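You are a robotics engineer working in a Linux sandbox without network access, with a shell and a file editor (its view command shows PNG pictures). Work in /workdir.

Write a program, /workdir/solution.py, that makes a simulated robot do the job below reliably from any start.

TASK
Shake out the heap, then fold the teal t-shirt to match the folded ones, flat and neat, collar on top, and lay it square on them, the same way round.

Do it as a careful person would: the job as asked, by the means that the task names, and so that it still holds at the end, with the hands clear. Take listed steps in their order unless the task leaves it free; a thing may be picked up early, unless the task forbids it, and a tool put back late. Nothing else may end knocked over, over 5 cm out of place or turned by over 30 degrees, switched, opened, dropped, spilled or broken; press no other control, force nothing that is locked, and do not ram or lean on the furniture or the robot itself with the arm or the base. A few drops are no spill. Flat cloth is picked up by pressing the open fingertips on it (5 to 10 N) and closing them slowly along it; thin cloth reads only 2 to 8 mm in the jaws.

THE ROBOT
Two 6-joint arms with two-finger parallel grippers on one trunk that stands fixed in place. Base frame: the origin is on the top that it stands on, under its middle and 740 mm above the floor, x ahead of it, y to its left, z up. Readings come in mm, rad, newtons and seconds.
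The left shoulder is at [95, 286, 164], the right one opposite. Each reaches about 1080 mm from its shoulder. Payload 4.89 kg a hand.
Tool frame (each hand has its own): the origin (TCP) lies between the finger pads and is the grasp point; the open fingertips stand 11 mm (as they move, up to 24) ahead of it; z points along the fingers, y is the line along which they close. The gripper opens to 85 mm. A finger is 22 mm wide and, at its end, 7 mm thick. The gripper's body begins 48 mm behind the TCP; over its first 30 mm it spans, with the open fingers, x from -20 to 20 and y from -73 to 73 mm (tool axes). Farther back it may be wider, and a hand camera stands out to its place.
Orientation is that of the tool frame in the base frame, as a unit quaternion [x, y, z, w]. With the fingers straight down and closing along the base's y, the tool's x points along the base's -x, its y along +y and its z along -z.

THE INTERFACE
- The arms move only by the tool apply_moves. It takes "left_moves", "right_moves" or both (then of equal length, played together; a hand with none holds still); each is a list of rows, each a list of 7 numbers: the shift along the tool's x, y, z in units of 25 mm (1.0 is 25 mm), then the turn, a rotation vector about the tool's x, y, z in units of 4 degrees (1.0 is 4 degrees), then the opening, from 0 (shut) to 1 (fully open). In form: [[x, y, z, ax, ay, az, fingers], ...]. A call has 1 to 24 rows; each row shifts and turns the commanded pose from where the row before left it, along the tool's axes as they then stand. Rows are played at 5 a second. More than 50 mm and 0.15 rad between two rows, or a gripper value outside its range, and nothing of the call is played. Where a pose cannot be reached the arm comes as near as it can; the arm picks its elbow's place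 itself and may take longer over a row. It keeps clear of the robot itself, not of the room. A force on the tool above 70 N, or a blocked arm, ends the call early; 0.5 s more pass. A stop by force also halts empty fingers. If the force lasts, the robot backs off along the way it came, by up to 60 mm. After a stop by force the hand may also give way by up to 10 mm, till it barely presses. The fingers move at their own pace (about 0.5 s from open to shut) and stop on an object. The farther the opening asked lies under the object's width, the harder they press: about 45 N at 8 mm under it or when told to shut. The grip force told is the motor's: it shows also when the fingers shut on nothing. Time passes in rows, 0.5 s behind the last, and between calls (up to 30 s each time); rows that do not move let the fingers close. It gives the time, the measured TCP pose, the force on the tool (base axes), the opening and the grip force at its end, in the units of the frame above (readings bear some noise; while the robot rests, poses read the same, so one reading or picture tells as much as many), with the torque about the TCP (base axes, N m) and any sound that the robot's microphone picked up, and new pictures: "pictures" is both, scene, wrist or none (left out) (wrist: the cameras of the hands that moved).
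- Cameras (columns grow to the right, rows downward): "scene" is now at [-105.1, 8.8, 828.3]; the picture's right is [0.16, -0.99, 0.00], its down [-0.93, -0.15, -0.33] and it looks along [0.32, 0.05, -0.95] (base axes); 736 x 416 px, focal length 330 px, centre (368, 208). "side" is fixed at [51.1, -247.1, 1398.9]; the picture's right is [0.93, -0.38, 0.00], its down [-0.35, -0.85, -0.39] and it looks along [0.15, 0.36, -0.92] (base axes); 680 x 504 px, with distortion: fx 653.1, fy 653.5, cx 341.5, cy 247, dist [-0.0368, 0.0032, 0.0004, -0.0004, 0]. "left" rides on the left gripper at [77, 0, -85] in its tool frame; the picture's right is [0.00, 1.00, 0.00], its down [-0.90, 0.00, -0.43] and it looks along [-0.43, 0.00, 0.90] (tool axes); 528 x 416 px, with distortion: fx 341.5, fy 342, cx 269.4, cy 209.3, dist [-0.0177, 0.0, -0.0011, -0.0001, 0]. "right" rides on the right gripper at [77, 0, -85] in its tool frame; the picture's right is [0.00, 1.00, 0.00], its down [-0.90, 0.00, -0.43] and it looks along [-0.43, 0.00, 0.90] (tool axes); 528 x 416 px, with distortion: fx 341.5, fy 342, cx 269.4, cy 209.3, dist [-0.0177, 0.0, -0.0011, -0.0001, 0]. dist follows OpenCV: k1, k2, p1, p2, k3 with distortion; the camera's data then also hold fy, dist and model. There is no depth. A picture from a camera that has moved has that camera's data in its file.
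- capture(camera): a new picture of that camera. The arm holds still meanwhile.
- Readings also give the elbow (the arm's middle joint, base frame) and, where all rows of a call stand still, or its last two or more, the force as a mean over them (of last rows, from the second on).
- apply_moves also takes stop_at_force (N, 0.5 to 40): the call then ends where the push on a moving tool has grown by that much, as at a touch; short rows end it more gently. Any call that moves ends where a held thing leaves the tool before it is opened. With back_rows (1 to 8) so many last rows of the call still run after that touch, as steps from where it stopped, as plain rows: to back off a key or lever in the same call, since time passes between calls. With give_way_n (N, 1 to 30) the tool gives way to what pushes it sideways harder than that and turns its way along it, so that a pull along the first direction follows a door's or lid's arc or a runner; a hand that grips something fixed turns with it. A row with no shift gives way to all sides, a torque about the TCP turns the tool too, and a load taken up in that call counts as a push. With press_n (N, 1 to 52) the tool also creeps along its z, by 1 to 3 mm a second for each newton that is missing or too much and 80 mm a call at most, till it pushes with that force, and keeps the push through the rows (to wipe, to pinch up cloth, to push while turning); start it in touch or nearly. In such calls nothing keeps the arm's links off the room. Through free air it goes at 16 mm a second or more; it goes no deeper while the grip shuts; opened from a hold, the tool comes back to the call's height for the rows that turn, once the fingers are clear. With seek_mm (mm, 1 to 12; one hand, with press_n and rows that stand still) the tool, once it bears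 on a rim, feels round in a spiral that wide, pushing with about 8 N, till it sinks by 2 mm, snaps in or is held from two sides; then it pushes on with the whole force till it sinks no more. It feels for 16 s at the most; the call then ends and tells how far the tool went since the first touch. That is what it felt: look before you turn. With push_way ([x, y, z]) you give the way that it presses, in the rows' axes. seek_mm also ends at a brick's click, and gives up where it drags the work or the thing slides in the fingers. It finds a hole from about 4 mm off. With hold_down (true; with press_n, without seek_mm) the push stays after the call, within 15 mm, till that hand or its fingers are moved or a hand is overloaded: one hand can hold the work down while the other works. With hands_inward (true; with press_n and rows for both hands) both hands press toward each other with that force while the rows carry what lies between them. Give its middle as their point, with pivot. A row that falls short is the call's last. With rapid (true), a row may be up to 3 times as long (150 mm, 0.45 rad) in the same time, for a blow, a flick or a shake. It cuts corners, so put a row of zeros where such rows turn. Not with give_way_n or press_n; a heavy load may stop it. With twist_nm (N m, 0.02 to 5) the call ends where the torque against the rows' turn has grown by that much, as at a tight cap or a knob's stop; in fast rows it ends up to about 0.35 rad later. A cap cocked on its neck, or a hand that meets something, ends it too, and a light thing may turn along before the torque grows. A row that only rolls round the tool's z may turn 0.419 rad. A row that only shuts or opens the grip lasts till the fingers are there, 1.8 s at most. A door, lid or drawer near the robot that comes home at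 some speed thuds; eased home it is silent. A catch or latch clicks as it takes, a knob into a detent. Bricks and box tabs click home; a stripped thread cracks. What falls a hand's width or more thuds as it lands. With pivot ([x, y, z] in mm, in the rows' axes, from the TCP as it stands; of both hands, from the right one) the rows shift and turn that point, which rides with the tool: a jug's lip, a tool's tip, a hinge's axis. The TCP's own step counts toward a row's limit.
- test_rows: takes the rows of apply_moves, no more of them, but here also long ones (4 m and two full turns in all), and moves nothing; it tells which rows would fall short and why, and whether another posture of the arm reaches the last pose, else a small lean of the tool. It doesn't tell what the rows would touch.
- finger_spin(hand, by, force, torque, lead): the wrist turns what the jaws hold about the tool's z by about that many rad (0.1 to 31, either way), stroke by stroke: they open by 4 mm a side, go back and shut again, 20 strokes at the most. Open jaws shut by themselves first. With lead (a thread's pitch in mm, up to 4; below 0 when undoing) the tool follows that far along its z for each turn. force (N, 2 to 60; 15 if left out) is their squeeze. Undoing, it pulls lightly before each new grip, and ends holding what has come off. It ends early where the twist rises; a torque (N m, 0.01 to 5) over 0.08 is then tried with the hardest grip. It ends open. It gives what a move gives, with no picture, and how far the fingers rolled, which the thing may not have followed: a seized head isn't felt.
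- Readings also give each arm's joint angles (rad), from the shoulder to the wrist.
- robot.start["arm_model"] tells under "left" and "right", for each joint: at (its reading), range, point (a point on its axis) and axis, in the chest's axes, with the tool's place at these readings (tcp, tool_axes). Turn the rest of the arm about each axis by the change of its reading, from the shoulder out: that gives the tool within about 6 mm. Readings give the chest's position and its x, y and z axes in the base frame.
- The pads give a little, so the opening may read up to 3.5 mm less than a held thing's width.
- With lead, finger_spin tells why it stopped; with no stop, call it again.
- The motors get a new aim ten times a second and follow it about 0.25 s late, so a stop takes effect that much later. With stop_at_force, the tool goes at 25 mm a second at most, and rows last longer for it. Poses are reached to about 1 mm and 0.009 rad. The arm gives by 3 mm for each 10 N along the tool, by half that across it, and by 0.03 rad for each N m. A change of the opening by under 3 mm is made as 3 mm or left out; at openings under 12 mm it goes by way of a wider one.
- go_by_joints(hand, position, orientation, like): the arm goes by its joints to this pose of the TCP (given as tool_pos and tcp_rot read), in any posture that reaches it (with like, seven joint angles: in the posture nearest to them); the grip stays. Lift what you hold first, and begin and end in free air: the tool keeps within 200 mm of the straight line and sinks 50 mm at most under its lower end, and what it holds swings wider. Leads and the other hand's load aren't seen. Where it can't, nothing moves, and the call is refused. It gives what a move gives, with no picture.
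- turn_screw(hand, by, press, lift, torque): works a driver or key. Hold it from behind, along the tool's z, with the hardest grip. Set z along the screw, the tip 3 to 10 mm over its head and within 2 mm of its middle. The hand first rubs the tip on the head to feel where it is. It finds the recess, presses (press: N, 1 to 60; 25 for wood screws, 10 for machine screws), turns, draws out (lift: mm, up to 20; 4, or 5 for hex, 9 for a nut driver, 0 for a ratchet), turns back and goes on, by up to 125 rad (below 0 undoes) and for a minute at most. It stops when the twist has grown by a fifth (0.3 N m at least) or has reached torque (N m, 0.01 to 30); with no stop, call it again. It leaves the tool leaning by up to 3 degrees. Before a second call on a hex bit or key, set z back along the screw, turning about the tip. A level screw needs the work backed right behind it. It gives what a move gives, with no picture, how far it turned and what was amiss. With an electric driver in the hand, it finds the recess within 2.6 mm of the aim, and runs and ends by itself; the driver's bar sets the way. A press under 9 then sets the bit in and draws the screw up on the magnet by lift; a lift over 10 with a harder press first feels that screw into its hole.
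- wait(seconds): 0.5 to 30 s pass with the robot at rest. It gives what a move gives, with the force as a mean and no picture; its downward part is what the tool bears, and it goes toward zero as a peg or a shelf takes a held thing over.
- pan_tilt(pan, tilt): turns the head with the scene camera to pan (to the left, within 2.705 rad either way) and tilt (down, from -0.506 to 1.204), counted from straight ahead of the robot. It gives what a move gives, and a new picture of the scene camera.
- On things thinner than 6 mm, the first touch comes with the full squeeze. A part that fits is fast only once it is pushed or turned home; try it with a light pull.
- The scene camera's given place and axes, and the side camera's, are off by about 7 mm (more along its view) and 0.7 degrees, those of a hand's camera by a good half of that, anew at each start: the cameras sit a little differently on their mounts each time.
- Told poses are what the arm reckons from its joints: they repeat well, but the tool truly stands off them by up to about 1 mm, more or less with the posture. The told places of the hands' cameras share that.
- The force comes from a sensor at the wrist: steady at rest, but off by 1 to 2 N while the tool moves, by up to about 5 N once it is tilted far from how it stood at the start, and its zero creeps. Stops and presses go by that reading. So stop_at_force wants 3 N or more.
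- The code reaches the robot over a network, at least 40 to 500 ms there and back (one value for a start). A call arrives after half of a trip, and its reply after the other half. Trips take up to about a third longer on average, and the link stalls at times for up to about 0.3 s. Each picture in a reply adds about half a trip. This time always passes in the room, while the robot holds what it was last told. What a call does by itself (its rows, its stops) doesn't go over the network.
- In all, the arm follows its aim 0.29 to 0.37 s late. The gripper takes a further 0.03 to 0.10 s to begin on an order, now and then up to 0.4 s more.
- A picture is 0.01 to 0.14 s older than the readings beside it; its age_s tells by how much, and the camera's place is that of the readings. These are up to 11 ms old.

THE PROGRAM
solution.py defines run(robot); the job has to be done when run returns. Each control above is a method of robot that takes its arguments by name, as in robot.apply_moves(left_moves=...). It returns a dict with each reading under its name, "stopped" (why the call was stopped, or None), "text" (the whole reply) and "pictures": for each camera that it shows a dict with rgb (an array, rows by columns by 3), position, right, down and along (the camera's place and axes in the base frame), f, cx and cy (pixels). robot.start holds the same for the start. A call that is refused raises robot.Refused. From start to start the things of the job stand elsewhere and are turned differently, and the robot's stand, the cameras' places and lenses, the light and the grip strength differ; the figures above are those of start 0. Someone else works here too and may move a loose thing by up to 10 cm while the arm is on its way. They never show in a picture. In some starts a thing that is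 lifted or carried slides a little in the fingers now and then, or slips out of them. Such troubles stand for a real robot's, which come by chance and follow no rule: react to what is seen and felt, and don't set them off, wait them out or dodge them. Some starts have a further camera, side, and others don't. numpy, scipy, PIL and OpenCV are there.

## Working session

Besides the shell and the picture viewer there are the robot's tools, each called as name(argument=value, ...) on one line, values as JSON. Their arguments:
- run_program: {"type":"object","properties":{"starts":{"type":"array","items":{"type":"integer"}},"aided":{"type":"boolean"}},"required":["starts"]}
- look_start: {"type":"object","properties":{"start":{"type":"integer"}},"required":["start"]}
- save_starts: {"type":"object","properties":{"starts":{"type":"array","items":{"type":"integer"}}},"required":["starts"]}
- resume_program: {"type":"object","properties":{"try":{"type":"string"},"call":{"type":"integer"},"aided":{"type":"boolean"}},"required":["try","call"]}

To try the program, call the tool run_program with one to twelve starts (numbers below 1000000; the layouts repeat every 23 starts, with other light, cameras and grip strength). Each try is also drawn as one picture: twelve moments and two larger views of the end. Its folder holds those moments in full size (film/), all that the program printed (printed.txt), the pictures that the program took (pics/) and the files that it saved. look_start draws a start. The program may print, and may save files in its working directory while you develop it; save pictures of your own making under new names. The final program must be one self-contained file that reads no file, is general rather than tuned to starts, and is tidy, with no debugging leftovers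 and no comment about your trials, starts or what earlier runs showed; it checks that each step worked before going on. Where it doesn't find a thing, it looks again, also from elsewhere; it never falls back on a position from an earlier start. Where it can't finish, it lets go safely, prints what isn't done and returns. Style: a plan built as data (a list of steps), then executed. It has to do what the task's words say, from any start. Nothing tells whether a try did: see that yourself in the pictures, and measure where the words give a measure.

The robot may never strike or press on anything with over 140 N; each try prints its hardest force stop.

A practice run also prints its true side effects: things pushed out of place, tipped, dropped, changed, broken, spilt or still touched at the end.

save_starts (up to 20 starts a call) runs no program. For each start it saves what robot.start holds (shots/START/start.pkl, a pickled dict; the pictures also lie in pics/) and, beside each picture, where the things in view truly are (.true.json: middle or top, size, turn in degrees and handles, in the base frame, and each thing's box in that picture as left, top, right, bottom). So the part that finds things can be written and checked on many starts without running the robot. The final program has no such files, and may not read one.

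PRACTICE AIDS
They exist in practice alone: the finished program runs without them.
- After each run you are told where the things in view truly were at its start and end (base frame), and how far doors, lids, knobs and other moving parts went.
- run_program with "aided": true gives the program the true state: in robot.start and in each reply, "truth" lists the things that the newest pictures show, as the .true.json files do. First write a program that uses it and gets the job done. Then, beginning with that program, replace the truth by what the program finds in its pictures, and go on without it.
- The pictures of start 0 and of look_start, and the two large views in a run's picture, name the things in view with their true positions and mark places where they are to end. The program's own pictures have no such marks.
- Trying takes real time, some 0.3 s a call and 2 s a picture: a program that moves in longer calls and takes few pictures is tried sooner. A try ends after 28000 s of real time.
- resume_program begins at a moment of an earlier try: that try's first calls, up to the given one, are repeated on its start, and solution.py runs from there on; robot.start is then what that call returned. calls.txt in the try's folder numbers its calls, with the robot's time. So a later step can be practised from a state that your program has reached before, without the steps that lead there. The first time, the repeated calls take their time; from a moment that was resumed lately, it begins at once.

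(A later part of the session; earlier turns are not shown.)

View /workdir/dev/a.png

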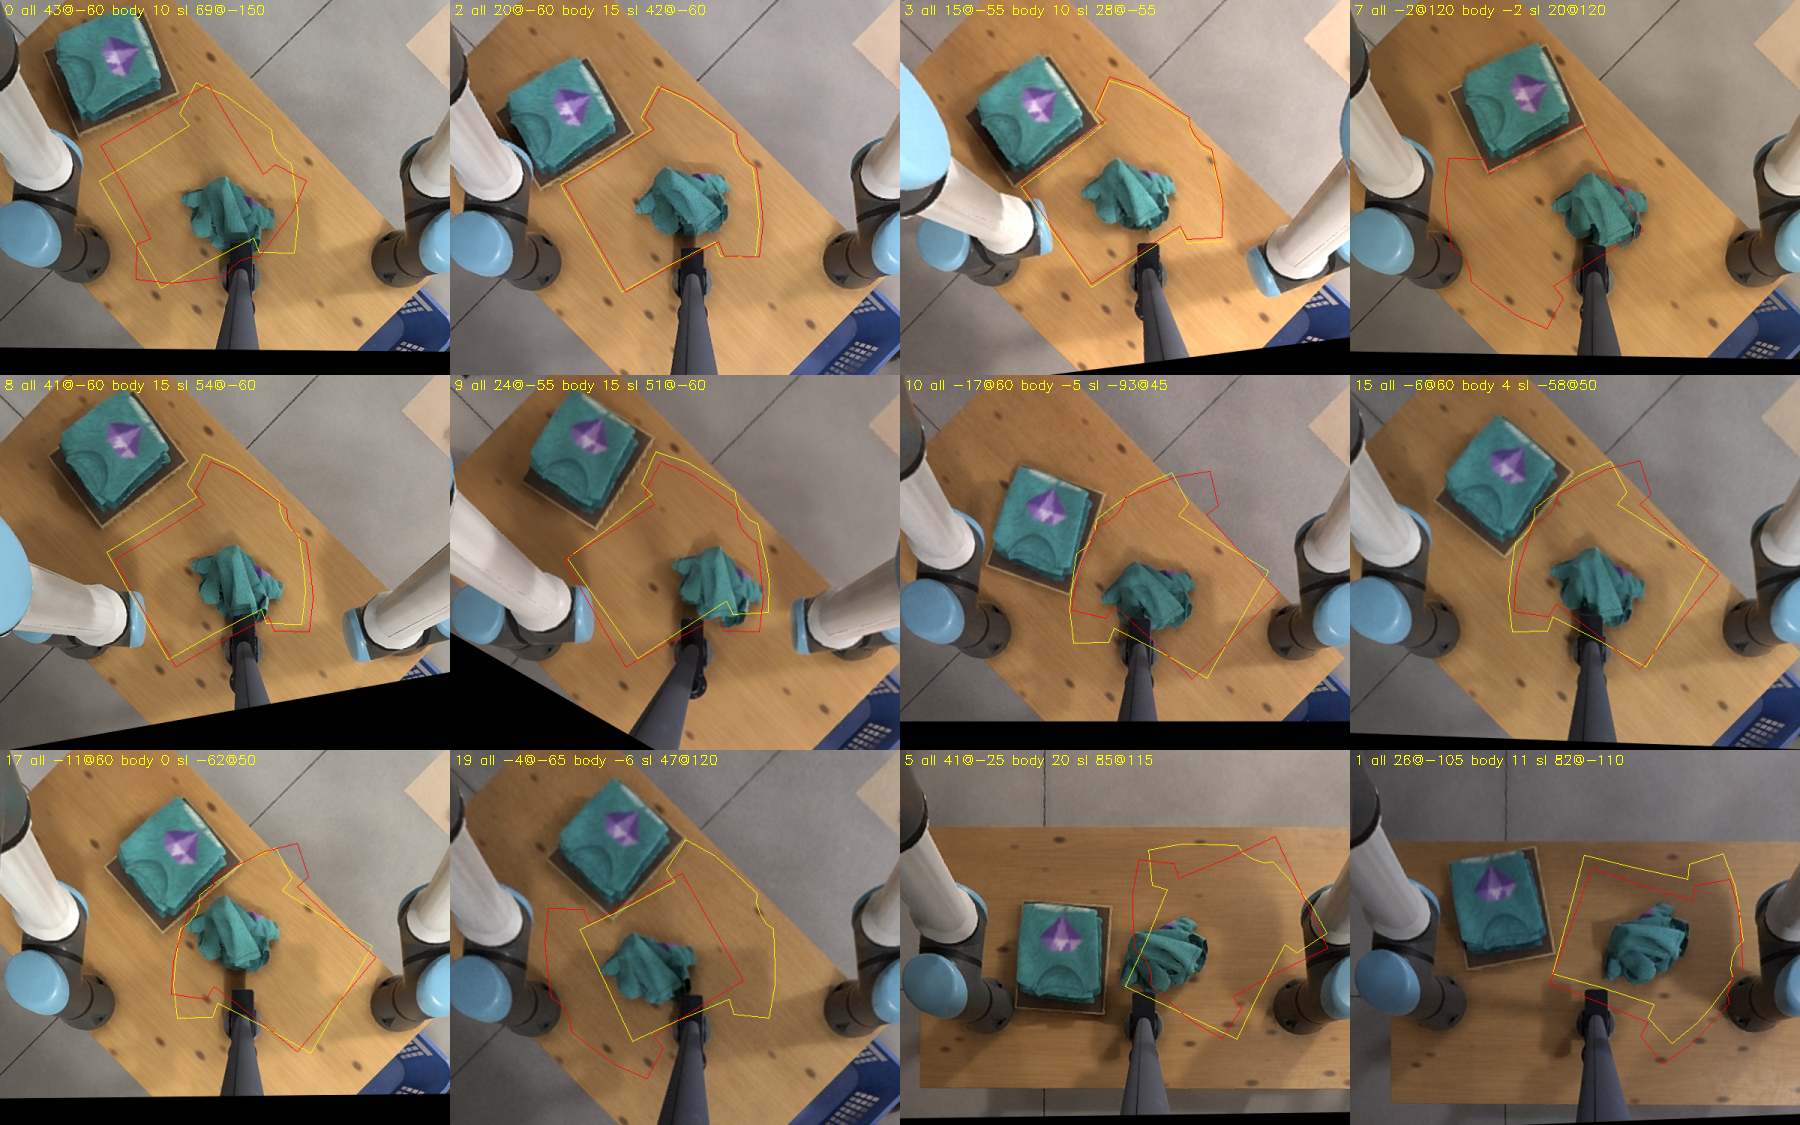

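```bash
cd /workdir && ls -la . src dev runs | head -150 && wc -l src/*.py dev/*.py
```

```text
.:
total 80
drwxr-xr-x  9 agent agent  4096 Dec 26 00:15 .
drwxr-xr-x 22 root  root   4096 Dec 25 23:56 ..
drwxr-xr-x  2 agent agent  4096 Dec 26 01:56 __pycache__
drwxr-xr-x  2 agent agent  4096 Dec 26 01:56 dev
drwxr-xr-x  2 agent agent  4096 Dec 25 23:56 pics
drwxr-xr-x 74 agent agent  4096 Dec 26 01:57 runs
drwxr-xr-x 30 agent agent  4096 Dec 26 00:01 shots
-rw-r--r--  1 agent agent 43827 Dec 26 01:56 solution.py
drwxr-xr-x  2 agent agent  4096 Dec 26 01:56 src
drwxr-xr-x  3 agent agent  4096 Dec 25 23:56 start0

dev:
total 13332
drwxr-xr-x 2 agent agent    4096 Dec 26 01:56 .
drwxr-xr-x 9 agent agent    4096 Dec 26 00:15 ..
-rw-r--r-- 1 agent agent 2698786 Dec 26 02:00 a.png
-rw-r--r-- 1 agent agent  702804 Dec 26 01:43 b.png
-rw-r--r-- 1 agent agent    3424 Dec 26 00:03 base.py
-rw-r--r-- 1 agent agent    1570 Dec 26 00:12 caps.py
-rw-r--r-- 1 agent agent    1655 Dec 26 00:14 dbg.py
-rw-r--r-- 1 agent agent     599 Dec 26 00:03 e1.py
-rw-r--r-- 1 agent agent     439 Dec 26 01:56 e10.py
-rw-r--r-- 1 agent agent    1934 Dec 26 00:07 e2.py
-rw-r--r-- 1 agent agent    2122 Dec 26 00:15 e3.py
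-rw-r--r-- 1 agent agent    3355 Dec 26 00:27 e4.py
-rw-r--r-- 1 agent agent    3886 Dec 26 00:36 e5.py
-rw-r--r-- 1 agent agent    1488 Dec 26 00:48 e6.py
-rw-r--r-- 1 agent agent     249 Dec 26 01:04 e7.py
-rw-r--r-- 1 agent agent    1315 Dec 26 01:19 e8.py
-rw-r--r-- 1 agent agent    2716 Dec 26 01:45 e9.py
-rw-r--r-- 1 agent agent    2140 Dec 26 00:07 kin.py
-rw-r--r-- 1 agent agent    1742 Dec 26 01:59 lib.py
-rwxr-xr-x 1 agent agent     129 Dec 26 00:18 mk.sh
-rw-r--r-- 1 agent agent    2138 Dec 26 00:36 mock.py
-rw-r--r-- 1 agent agent     815 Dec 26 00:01 mont.py
-rw-r--r-- 1 agent agent 5101691 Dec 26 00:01 o0.png
-rw-r--r-- 1 agent agent 5023479 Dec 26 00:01 o1.png
-rw-r--r-- 1 agent agent    1375 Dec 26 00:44 oshow.py
-rw-r--r-- 1 agent agent     960 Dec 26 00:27 show.py
-rw-r--r-- 1 agent agent    1382 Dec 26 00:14 t1.py
-rw-r--r-- 1 agent agent     203 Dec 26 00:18 tail.py
-rw-r--r-- 1 agent agent    1264 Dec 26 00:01 util.py
-rw-r--r-- 1 agent agent    1436 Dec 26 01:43 wshow.py
-rw-r--r-- 1 agent agent    3792 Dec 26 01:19 x_base.py
-rw-r--r-- 1 agent agent    4931 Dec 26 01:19 x_fold.py

runs:
total 296
drwxr-xr-x 74 agent agent 4096 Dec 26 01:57 .
drwxr-xr-x  9 agent agent 4096 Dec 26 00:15 ..
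drwxr-xr-x  4 agent agent 4096 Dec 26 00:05 003_start11
drwxr-xr-x  4 agent agent 4096 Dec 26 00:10 004_start11
drwxr-xr-x  4 agent agent 4096 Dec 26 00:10 004_start17
drwxr-xr-x  4 agent agent 4096 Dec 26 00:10 004_start6
drwxr-xr-x  4 agent agent 4096 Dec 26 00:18 005_start11
drwxr-xr-x  4 agent agent 4096 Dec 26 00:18 005_start12
drwxr-xr-x  4 agent agent 4096 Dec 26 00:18 005_start14
drwxr-xr-x  4 agent agent 4096 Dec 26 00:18 005_start16
drwxr-xr-x  4 agent agent 4096 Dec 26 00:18 005_start18
drwxr-xr-x  4 agent agent 4096 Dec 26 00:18 005_start20
drwxr-xr-x  4 agent agent 4096 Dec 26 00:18 005_start21
drwxr-xr-x  4 agent agent 4096 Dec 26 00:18 005_start4
drwxr-xr-x  4 agent agent 4096 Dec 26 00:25 006_start11
drwxr-xr-x  4 agent agent 4096 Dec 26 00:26 006_start12
drwxr-xr-x  4 agent agent 4096 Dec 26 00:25 006_start14
drwxr-xr-x  4 agent agent 4096 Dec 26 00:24 006_start18
drwxr-xr-x  4 agent agent 4096 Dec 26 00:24 006_start4
drwxr-xr-x  4 agent agent 4096 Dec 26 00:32 007_start11
drwxr-xr-x  4 agent agent 4096 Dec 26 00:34 007_start12
drwxr-xr-x  4 agent agent 4096 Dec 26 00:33 007_start14
drwxr-xr-x  4 agent agent 4096 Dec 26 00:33 007_start18
drwxr-xr-x  4 agent agent 4096 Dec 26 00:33 007_start4
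drwxr-xr-x  4 agent agent 4096 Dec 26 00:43 008_start11
drwxr-xr-x  4 agent agent 4096 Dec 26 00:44 008_start12
drwxr-xr-x  4 agent agent 4096 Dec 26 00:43 008_start14
drwxr-xr-x  4 agent agent 4096 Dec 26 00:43 008_start18
drwxr-xr-x  4 agent agent 4096 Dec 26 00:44 008_start20
drwxr-xr-x  4 agent agent 4096 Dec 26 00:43 008_start4
drwxr-xr-x  4 agent agent 4096 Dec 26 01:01 009_start11
drwxr-xr-x  4 agent agent 4096 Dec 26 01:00 009_start12
drwxr-xr-x  4 agent agent 4096 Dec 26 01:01 009_start14
drwxr-xr-x  4 agent agent 4096 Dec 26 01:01 009_start18
drwxr-xr-x  4 agent agent 4096 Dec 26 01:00 009_start20
drwxr-xr-x  4 agent agent 4096 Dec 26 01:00 009_start27
drwxr-xr-x  4 agent agent 4096 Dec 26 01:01 009_start34
drwxr-xr-x  4 agent agent 4096 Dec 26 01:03 009_start35
drwxr-xr-x  4 agent agent 4096 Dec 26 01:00 009_start37
drwxr-xr-x  4 agent agent 4096 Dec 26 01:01 009_start4
drwxr-xr-x  4 agent agent 4096 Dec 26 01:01 009_start41
drwxr-xr-x  4 agent agent 4096 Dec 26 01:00 009_start43
drwxr-xr-x  4 agent agent 4096 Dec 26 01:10 010_start37
drwxr-xr-x  4 agent agent 4096 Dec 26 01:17 011_start20
drwxr-xr-x  4 agent agent 4096 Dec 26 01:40 012_start11
drwxr-xr-x  4 agent agent 4096 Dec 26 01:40 012_start12
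drwxr-xr-x  4 agent agent 4096 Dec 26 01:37 012_start14
drwxr-xr-x  4 agent agent 4096 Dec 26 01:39 012_start20
drwxr-xr-x  4 agent agent 4096 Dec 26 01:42 012_start34
drwxr-xr-x  4 agent agent 4096 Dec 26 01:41 012_start35
drwxr-xr-x  4 agent agent 4096 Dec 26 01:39 012_start37
drwxr-xr-x  4 agent agent 4096 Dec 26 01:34 012_start4
drwxr-xr-x  4 agent agent 4096 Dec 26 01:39 012_start43
drwxr-xr-x  4 agent agent 4096 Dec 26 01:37 012_start57
drwxr-xr-x  4 agent agent 4096 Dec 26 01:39 012_start58
drwxr-xr-x  4 agent agent 4096 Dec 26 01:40 012_start60
drwxr-xr-x  4 agent agent 4096 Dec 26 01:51 013_start11
drwxr-xr-x  4 agent agent 4096 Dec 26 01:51 013_start12
drwxr-xr-x  4 agent agent 4096 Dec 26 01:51 013_start14
drwxr-xr-x  4 agent agent 4096 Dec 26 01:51 013_start16
drwxr-xr-x  4 agent agent 4096 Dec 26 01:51 013_start18
drwxr-xr-x  4 agent agent 4096 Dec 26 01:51 013_start20
drwxr-xr-x  4 agent agent 4096 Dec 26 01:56 014_start0
drwxr-xr-x  4 agent agent 4096 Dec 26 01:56 014_start1
drwxr-xr-x  4 agent agent 4096 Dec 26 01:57 014_start10
drwxr-xr-x  4 agent agent 4096 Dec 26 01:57 014_start15
drwxr-xr-x  4 agent agent 4096 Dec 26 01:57 014_start17
drwxr-xr-x  4 agent agent 4096 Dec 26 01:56 014_start18
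drwxr-xr-x  4 agent agent 4096 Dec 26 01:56 014_start19
drwxr-xr-x  4 agent agent 4096 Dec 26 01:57 014_start2
drwxr-xr-x  4 agent agent 4096 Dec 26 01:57 014_start22
drwxr-xr-x  4 agent agent 4096 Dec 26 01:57 014_start5
drwxr-xr-x  4 agent agent 4096 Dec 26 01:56 014_start6
drwxr-xr-x  4 agent agent 4096 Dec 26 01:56 014_start7

src:
total 52
drwxr-xr-x 2 agent agent 4096 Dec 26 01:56 .
drwxr-xr-x 9 agent agent 4096 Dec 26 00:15 ..
-rw-r--r-- 1 agent agent 6587 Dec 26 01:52 a_kin.py
-rw-r--r-- 1 agent agent 7972 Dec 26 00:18 b_move.py
-rw-r--r-- 1 agent agent 3288 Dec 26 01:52 c_hold.py
-rw-r--r-- 1 agent agent 9410 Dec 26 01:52 d_see.py
-rw-r--r-- 1 agent agent 1414 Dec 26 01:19 e_shape.py
-rw-r--r-- 1 agent agent 2019 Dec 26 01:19 f_plan.py
-rw-r--r-- 1 agent agent 2216 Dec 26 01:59 g_site.py
  163 src/a_kin.py
  176 src/b_move.py
   70 src/c_hold.py
  185 src/d_see.py
   32 src/e_shape.py
   35 src/f_plan.py
   56 src/g_site.py
   67 dev/base.py
   25 dev/caps.py
   31 dev/dbg.py
   15 dev/e1.py
    8 dev/e10.py
   38 dev/e2.py
   39 dev/e3.py
   53 dev/e4.py
   55 dev/e5.py
   23 dev/e6.py
    6 dev/e7.py
   19 dev/e8.py
   37 dev/e9.py
   35 dev/kin.py
   21 dev/lib.py
   37 dev/mock.py
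   14 dev/mont.py
   22 dev/oshow.py
   19 dev/show.py
   26 dev/t1.py
    8 dev/tail.py
   25 dev/util.py
   19 dev/wshow.py
   54 dev/x_base.py
   59 dev/x_fold.py
 1472 total
```

```bash
cd /workdir && cat src/a_kin.py src/b_move.py src/c_hold.py
```

```text
import itertools

import cv2
import numpy as np
from scipy import ndimage, optimize
from scipy.spatial.transform import Rotation

# ---------------------------------------------------------------- geometry

HANDS = ("left", "right")
OTHER = {"left": "right", "right": "left"}
SIDE = {"left": 1.0, "right": -1.0}
UP = np.array([0.0, 0.0, 1.0])


def unit(v):
    v = np.asarray(v, float)
    return v / np.maximum(np.linalg.norm(v, axis=-1, keepdims=True), 1e-9)


def norm(v):
    return np.linalg.norm(v, axis=-1)


def heading(angle):
    return np.array([np.cos(angle), np.sin(angle)])


def bearing(v):
    return float(np.arctan2(v[1], v[0]))


def perp(v):
    return np.array([-v[1], v[0]])


def wrap(angle):
    return (angle + np.pi) % (2 * np.pi) - np.pi


def at(xy, z):
    return np.array([xy[0], xy[1], z], float)


def spin(vector):
    return Rotation.from_rotvec(vector).as_matrix()


def fingers_down(yaw, lean=0.0, toward=0.0):
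    """Tool axes with the camera on the side opposite to yaw, the fingers leaning toward a bearing."""
    upright = spin(UP * yaw) @ np.diag([-1.0, 1.0, -1.0])
    return spin(lean * np.array([np.sin(toward), -np.cos(toward), 0.0])) @ upright


# ---------------------------------------------------------------- the arms' model

UPPER_ARM, FOREARM, WRIST_OFFSET, WRIST_LINK, TOOL_LENGTH = 425.0, 392.0, 134.0, 100.0, 242.0
SHOULDER = {hand: np.array([60.0, 420.0 * SIDE[hand], 164.0]) for hand in HANDS}
JOINT_LOW = np.array([-2.82, -1.52, 0.035, -1.01, -2.82, -2.91])
JOINT_HIGH = np.array([2.82, 1.81, 2.83, 4.62, 2.82, 2.91])
LINK_RADII = np.array([68, 62, 52, 62, 45, 46, 46, 46, 36, 24, 33], float)
ARMS_APART = 16.0
MAST = (np.array([[0, 0, 0], [40, 0, 165], [0, 0, 170], [-130, -30, 830]], float),
        np.array([[0, 0, 160], [-70, 0, 165], [-120, 0, 780], [-130, 30, 830]], float),
        np.array([42, 36, 24, 65], float))


def arm_plane(hand, yaw):
    zero = np.zeros_like(yaw)
    ahead = np.stack([np.cos(yaw), np.sin(yaw), zero], -1)
    return ahead, SIDE[hand] * np.stack([np.sin(yaw), -np.cos(yaw), zero], -1)


def forward(hand, q):
    """Tool places, tool axes and link capsules for rows of six joint angles."""
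    q = np.atleast_2d(q)
    ahead, inward = arm_plane(hand, -SIDE[hand] * q[:, 0])

    def tilted(angle):
        return np.sin(angle)[:, None] * ahead + np.cos(angle)[:, None] * UP

    base = SHOULDER[hand] + 0 * ahead
    elbow = base + UPPER_ARM * tilted(q[:, 1])
    wrist1 = elbow + FOREARM * tilted(q[:, 1] + q[:, 2])
    pitch = q[:, 1] + q[:, 2] - q[:, 3]
    link = tilted(pitch + np.pi / 2)
    wrist2 = wrist1 + WRIST_OFFSET * inward
    wrist3 = wrist2 + WRIST_LINK * link
    z = -np.sin(q[:, 4:5]) * tilted(pitch) + np.cos(q[:, 4:5]) * inward
    roll = -SIDE[hand] * q[:, 5:6]
    x = -np.cos(roll) * link - np.sin(roll) * np.cross(z, link)
    y = np.cross(z, x)
    tcp = wrist3 + TOOL_LENGTH * z
    ends = [(base * [1, 1, 0], base + 30 * UP), (base, base + 150 * inward),
            (base + 138 * inward, elbow + 138 * inward), (elbow + 153 * inward, elbow + 7 * inward),
            (elbow + 7 * inward, wrist1 + 7 * inward), (wrist1 - 10 * inward, wrist2),
            (wrist2 - 15 * link, wrist3), (wrist3 - 15 * z, tcp - 115 * z),
            (tcp - 45 * y - 58 * z, tcp + 45 * y - 58 * z), (tcp + 30 * x - 120 * z, tcp + 78 * x - 90 * z),
            (tcp - 50 * z, tcp + 8 * z)]
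    links = (np.stack([a for a, _ in ends], 1), np.stack([b for _, b in ends], 1), LINK_RADII)
    return tcp, np.stack([x, y, z], -1), links


def inverse(hand, places, axes):
    """Joint angles (elbow up, wrist unflipped) for tool poses; NaN where out of reach."""
    places, axes = np.reshape(places, (-1, 3)), np.reshape(axes, (-1, 3, 3))
    side, z = SIDE[hand], axes[:, :, 2]
    w = places - TOOL_LENGTH * z - SHOULDER[hand]
    with np.errstate(invalid="ignore"):
        yaw = np.arctan2(w[:, 1], w[:, 0]) + side * np.arcsin(WRIST_OFFSET / norm(w[:, :2]))
        ahead, inward = arm_plane(hand, yaw)
        swing = np.arccos(np.clip((z * inward).sum(1), -1, 1))
        pitch = np.arctan2(-(z * ahead).sum(1), -z[:, 2])
        link = np.cos(pitch)[:, None] * ahead - np.sin(pitch)[:, None] * UP
        out = (w * ahead).sum(1) - WRIST_LINK * np.cos(pitch)
        high = w[:, 2] + WRIST_LINK * np.sin(pitch)
        elbow = np.arccos((out ** 2 + high ** 2 - UPPER_ARM ** 2 - FOREARM ** 2) / (2 * UPPER_ARM * FOREARM))
        lift = np.arctan2(out, high) - np.arctan2(FOREARM * np.sin(elbow), UPPER_ARM + FOREARM * np.cos(elbow))
        x = axes[:, :, 0]
        roll = np.arctan2(-(x * np.cross(z, link)).sum(1), -(x * link).sum(1))
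    return np.stack([-side * yaw, lift, elbow, lift + elbow - pitch, swing, -side * roll], 1)


def part(links, index):
    return links[0][..., index, :], links[1][..., index, :], links[2][index]


def gap(first, second):
    """Least distance between two sets of capsules, for each row of poses."""
    p, d1 = first[0][..., :, None, :], (first[1] - first[0])[..., :, None, :]
    q, d2 = second[0][..., None, :, :], (second[1] - second[0])[..., None, :, :]
    r = p - q

    def dot(u, v):
        return np.einsum("...i,...i->...", u, v)

    a, e, b, c, f = dot(d1, d1) + 1e-6, dot(d2, d2) + 1e-6, dot(d1, d2), dot(d1, r), dot(d2, r)
    s = np.clip((b * f - c * e) / np.maximum(a * e - b * b, 1e-6), 0, 1)
    t = np.clip((b * s + f) / e, 0, 1)
    s = np.clip((b * t - c) / a, 0, 1)
    apart = norm(r + s[..., None] * d1 - t[..., None] * d2) - first[2][:, None] - second[2][None, :]
    return apart.min((-1, -2))


def own_room(hand, q):
    """Room (mm) that an arm has to the mast, itself, the table and its joints' ends; below 0 it has none."""
    q = np.atleast_2d(q)
    valid = np.isfinite(q).all(1)
    q = np.where(valid[:, None], q, 0.0)
    links = forward(hand, q)[2]
    lowest = np.minimum(links[0][:, 3:10, 2], links[1][:, 3:10, 2]) - LINK_RADII[3:10]
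    joints = np.minimum(q - JOINT_LOW, JOINT_HIGH - q).min(1)
    room = np.min([gap(part(links, slice(2, 11)), MAST),
                   gap(part(links, slice(5, 11)), part(links, slice(0, 3))),
                   gap(part(links, slice(8, 11)), part(links, slice(4, 5))),
                   lowest[:, :4].min(1) - 50, lowest[:, 4:].min(1) + 30,
                   400 * (joints - 0.04), 300 * (q[:, 2] - 0.25), 200 * (np.sin(q[:, 4]) - 0.25)], 0)
    return np.where(valid, room, -1e3)


def room_between(left_q, right_q):
    left, right = (forward(hand, np.nan_to_num(q))[2] for hand, q in zip(HANDS, (left_q, right_q)))
    return gap(left, right) - ARMS_APART


# ---------------------------------------------------------------- moving

ROW_MM, ROW_RAD, ROWS_A_CALL = 48.0, 0.145, 24
LEAST_ROOM = 8.0


class Trouble(Exception):
    """A step did not work out; the plan goes on from what is seen then."""


def blend(start, end, shares):
    """Poses on the straight way between two poses."""
    turn = Rotation.from_matrix(start[1].T @ end[1]).as_rotvec()
    shares = np.asarray(shares, float)[:, None]
    return start[0] + shares * (end[0] - start[0]), start[1] @ spin(shares * turn)


def steps_of(track):
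    places, axes = track
    turns = Rotation.from_matrix(np.swapaxes(axes[:-1], 1, 2) @ axes[1:]).as_rotvec()
    return np.einsum("nji,nj->ni", axes[:-1], np.diff(places, axis=0)), turns


def through(poses, samples=12):
    """A finely sampled track through poses, straight from each to the next."""
    shares = np.arange(1, samples + 1) / samples
    legs = [blend(a, b, shares) for a, b in zip(poses, poses[1:])]
    return (np.concatenate([[poses[0][0]]] + [leg[0] for leg in legs]),
            np.concatenate([[poses[0][1]]] + [leg[1] for leg in legs]))


def paced(tracks, row_mm, row_rad):
    """The tracks cut into rows that take each hand no faster than asked."""
    effort = 1e-6
    for track in tracks.values():
        shifts, turns = steps_of(track)
        effort = np.maximum(effort, np.maximum(norm(shifts) / row_mm, norm(turns) / row_rad))
    time = np.concatenate([[0], np.cumsum(effort)])
    marks = np.interp(np.linspace(0, time[-1], int(np.ceil(time[-1])) + 1), time, np.arange(len(time)))
    index = np.minimum(marks.astype(int), len(time) - 2)
    share = (marks - index)[:, None]
    result = {}
    for hand, (places, axes) in tracks.items():
        turns = steps_of((places, axes))[1][index]
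        result[hand] = (places[index] + share * (places[index + 1] - places[index]), axes[index] @ spin(share * turns))
    return result


class Arms:
    """Both arms: readings, checked moves and pictures."""

    def __init__(self, robot):
        self.robot, self.now = robot, robot.start
        self.opening = {hand: 0.0 if self.width(hand) < 20 else min(1.0, self.width(hand) / 85) for hand in HANDS}
        self.dice = np.random.default_rng(0)

    def place(self, hand):
        return np.array(self.now[hand + "_tool_pos"], float)

    def axes(self, hand):
        return Rotation.from_quat(self.now[hand + "_tcp_rot"]).as_matrix()

    def pose(self, hand):
        return self.place(hand), self.axes(hand)

    def joints(self, hand):
        return np.delete(np.array(self.now[hand + "_joint angles"], float), 2)

    def width(self, hand):
        return self.now[hand + "_width"]

    def force(self, hand):
        return np.array(self.now[hand + "_ft_force"], float)

    def call(self, control, **arguments):
        self.now = {**self.now, **getattr(self.robot, control)(**arguments)}
        return self.now

    def picture(self, camera):
        return self.call("capture", camera=camera)["pictures"][camera]

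    def room(self, joint_tracks):
        """Least room along joint tracks; an arm without one stands still."""
        q = {hand: np.atleast_2d(joint_tracks.get(hand, self.joints(hand))) for hand in HANDS}
        room = room_between(q["left"], q["right"])
        for hand, track in joint_tracks.items():
            room = np.minimum(room, own_room(hand, track))
            if len(q[hand]) > 1 and not np.abs(np.diff(q[hand], axis=0)).max() < 2.0:
                return -1e3
        if len(room) > 2 and room[0] > -100:
            room = room + max(0.0, 2 * LEAST_ROOM - room[0]) * np.linspace(1, 0, len(room))
        return float(room.min())

    def track_room(self, tracks):
        return self.room({hand: inverse(hand, *track) for hand, track in tracks.items()})

    def play(self, tracks, opening=None, speed=240.0, rest=0, **options):
        """Plays tracks that begin at the hands' present poses, at a speed in mm a second."""
        pace = speed / 5
        rows = {}
        for hand, track in paced(tracks, pace, ROW_RAD * max(1.0, pace / ROW_MM)).items():
            shifts, turns = steps_of(track)
            self.opening[hand] = (opening or {}).get(hand, self.opening[hand])
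            steps = np.vstack([np.hstack([shifts / 25, np.degrees(turns) / 4]), np.zeros((rest, 6))])
            rows[hand] = np.hstack([steps, np.full((len(steps), 1), self.opening[hand])])
        if pace > ROW_MM:
            options["rapid"] = True
        return self.send(rows, **options)

    def send(self, rows, **options):
        count = len(next(iter(rows.values())))
        for chunk in np.array_split(np.arange(count), -(-count // ROWS_A_CALL)):
            self.call("apply_moves", **{hand + "_moves": np.asarray(rows[hand], float)[chunk].tolist() for hand in rows},
                      **options)
            if self.now["stopped"]:
                break
        for hand in rows:
            self.opening[hand] = float(rows[hand][-1][6])
        return self.now["stopped"]

    def lines(self, ways):
        return {hand: through([self.pose(hand)] + list(poses)) for hand, poses in ways.items()}

    def go(self, ways, **options):
        """Takes each hand straight through its list of poses."""
        tracks = self.lines(ways)
        if self.track_room(tracks) < 0:
            raise Trouble("no room for the arms on this way")
        return self.play(tracks, **options)

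    def shift(self, offsets, **options):
        return self.go({hand: [(self.place(hand) + offset, self.axes(hand))] for hand, offset in offsets.items()},
                       **options)

    def grip(self, openings, rows=1, **options):
        return self.send({hand: [[0] * 6 + [opening]] * rows for hand, opening in openings.items()}, **options)

    def free_way(self, goals, floor, keep_off=None):
        """Joint tracks to the goal poses, with the tools above a floor and clear of the capsules keep_off."""
        ends = {hand: (self.joints(hand), inverse(hand, *goal)[0]) for hand, goal in goals.items()}
        if not all(np.isfinite(end).all() for _, end in ends.values()):
            raise Trouble("a pose is out of reach")
        share = np.linspace(0, 1, 25)[:, None]
        best = (-1e9, None)
        for attempt in range(160):
            tracks, room = {}, 1e3
            for hand, (start, end) in ends.items():
                reach = min(attempt, 60) / 60 * np.array([0.7, 0.5, 0.6, 0.6, 0.5, 0.0])
                timing = share ** np.exp(self.dice.normal() * min(attempt, 20) / 40)
                tracks[hand] = start + timing * (end - start) + np.sin(np.pi * share) * self.dice.normal(size=6) * reach
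                places, _, links = forward(hand, tracks[hand])
                limit = np.minimum(floor, np.minimum(places[0, 2] + norm(places[:, :2] - places[0, :2]),
                                                     places[-1, 2] + norm(places[:, :2] - places[-1, :2])))
                room = min(room, (places[:, 2] - limit).min() + 32)
                if keep_off is not None:
                    off = gap(part(links, slice(3, 11)), keep_off)
                    room = min(room, off.min() + max(0.0, 25 - min(off[0], off[-1])))
            if room > best[0]:
                room = min(room, self.room(tracks))
            if room > best[0]:
                best = (room, tracks)
            if best[0] > 20 - attempt / 5 and best[0] > 0:
                return best[1]
        raise Trouble("no free way for the arms")

    def travel(self, goals, floor=120.0, keep_off=None, speed=500.0, **options):
        """Takes the hands to poses by a free way in joint space."""
        tracks = {}
        for hand, q in self.free_way(goals, floor, keep_off).items():
            places, axes, _ = forward(hand, q)
            places[0], axes[0] = self.pose(hand)
            tracks[hand] = (places, axes)
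        if self.play(tracks, speed=speed, **options):
            raise Trouble("an arm was stopped on its way")


# ---------------------------------------------------------------- poses by the fingertips

TIP_AHEAD = 22.0
LEANS = np.array([[0.0, 0.0]] + [size * heading(k * np.pi / 4) for size in (0.17, 0.34, 0.52, 0.7, 0.87) for k in range(8)])


def leaning(yaw, leans):
    """Tool axes for a yaw and lean vectors; a lean vector points where the fingers point, its length is the angle."""
    leans = np.atleast_2d(leans)
    return spin(np.stack([leans[:, 1], -leans[:, 0], 0 * leans[:, 0]], 1)) @ fingers_down(yaw)


def choices(hand, tip, yaw, lean, offsets, keep_off=None):
    """Poses near the wished one that put the fingertips at a point, with their joint angles and costs."""
    axes = leaning(yaw, np.asarray(lean, float) + offsets)
    places = np.asarray(tip, float) - TIP_AHEAD * axes[:, :, 2]
    q = inverse(hand, places, axes)
    room = own_room(hand, q)
    if keep_off is not None:
        room = np.minimum(room, gap(part(forward(hand, np.nan_to_num(q))[2], slice(3, 10)), keep_off) + 15)
    return places, axes, q, norm(offsets) + shortfall(room)


def shortfall(room):
    return np.maximum(0, 28 - room) / 25 + 10 * (room < LEAST_ROOM)


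def settle_poses(wishes, others=None, offsets=None, keep_off=None):
    """The best poses for wishes {hand: (tip, yaw, lean)} and their cost; 10 or more means that none fits."""
    found = {}
    for hand, wish in wishes.items():
        options = choices(hand, *wish, LEANS if offsets is None else offsets[hand], keep_off)
        best = np.argsort(options[3])[:14 if len(wishes) == 2 else None]
        found[hand] = [column[best] for column in options]
    for hand, q in (others or {}).items():
        found.setdefault(hand, [None, None, q[None], np.zeros(1)])
    if len(found) == 1:
        (hand, options), = found.items()
        return {hand: (options[0][0], options[1][0])}, float(options[3][0])
    left, right = (forward(hand, np.nan_to_num(found[hand][2]))[2] for hand in HANDS)
    apart = gap(part((left[0][:, None], left[1][:, None], left[2]), slice(2, 11)), part(right, slice(2, 11))) - ARMS_APART
    cost = found["left"][3][:, None] + found["right"][3][None] + shortfall(apart)
    index = dict(zip(HANDS, np.unravel_index(np.argmin(cost), cost.shape)))
    return {hand: (found[hand][0][index[hand]], found[hand][1][index[hand]]) for hand in wishes}, float(cost.min())


class Hands(Arms):
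    """Moves told by where the fingertips go."""

    def tip(self, hand):
        return self.place(hand) + TIP_AHEAD * self.axes(hand)[:, 2]

    def yaw(self, hand):
        axes = self.axes(hand)
        swing = np.cross(axes[:, 2], -UP)
        upright = spin(unit(swing) * np.arctan2(norm(swing), -axes[2, 2])) @ axes
        return bearing(-upright[:, 0])

    def poses_for(self, wishes, **options):
        poses, cost = settle_poses(wishes, {hand: self.joints(hand) for hand in HANDS}, **options)
        if cost >= 10:
            raise Trouble("no room for the arms there")
        return poses

    def carry(self, ways, **options):
        """Takes the fingertips straight through lists of (tip, yaw, lean)."""
        stations = [self.poses_for(dict(zip(ways, wishes))) for wishes in zip(*ways.values())]
        return self.go({hand: [station[hand] for station in stations] for hand in ways}, **options)
```

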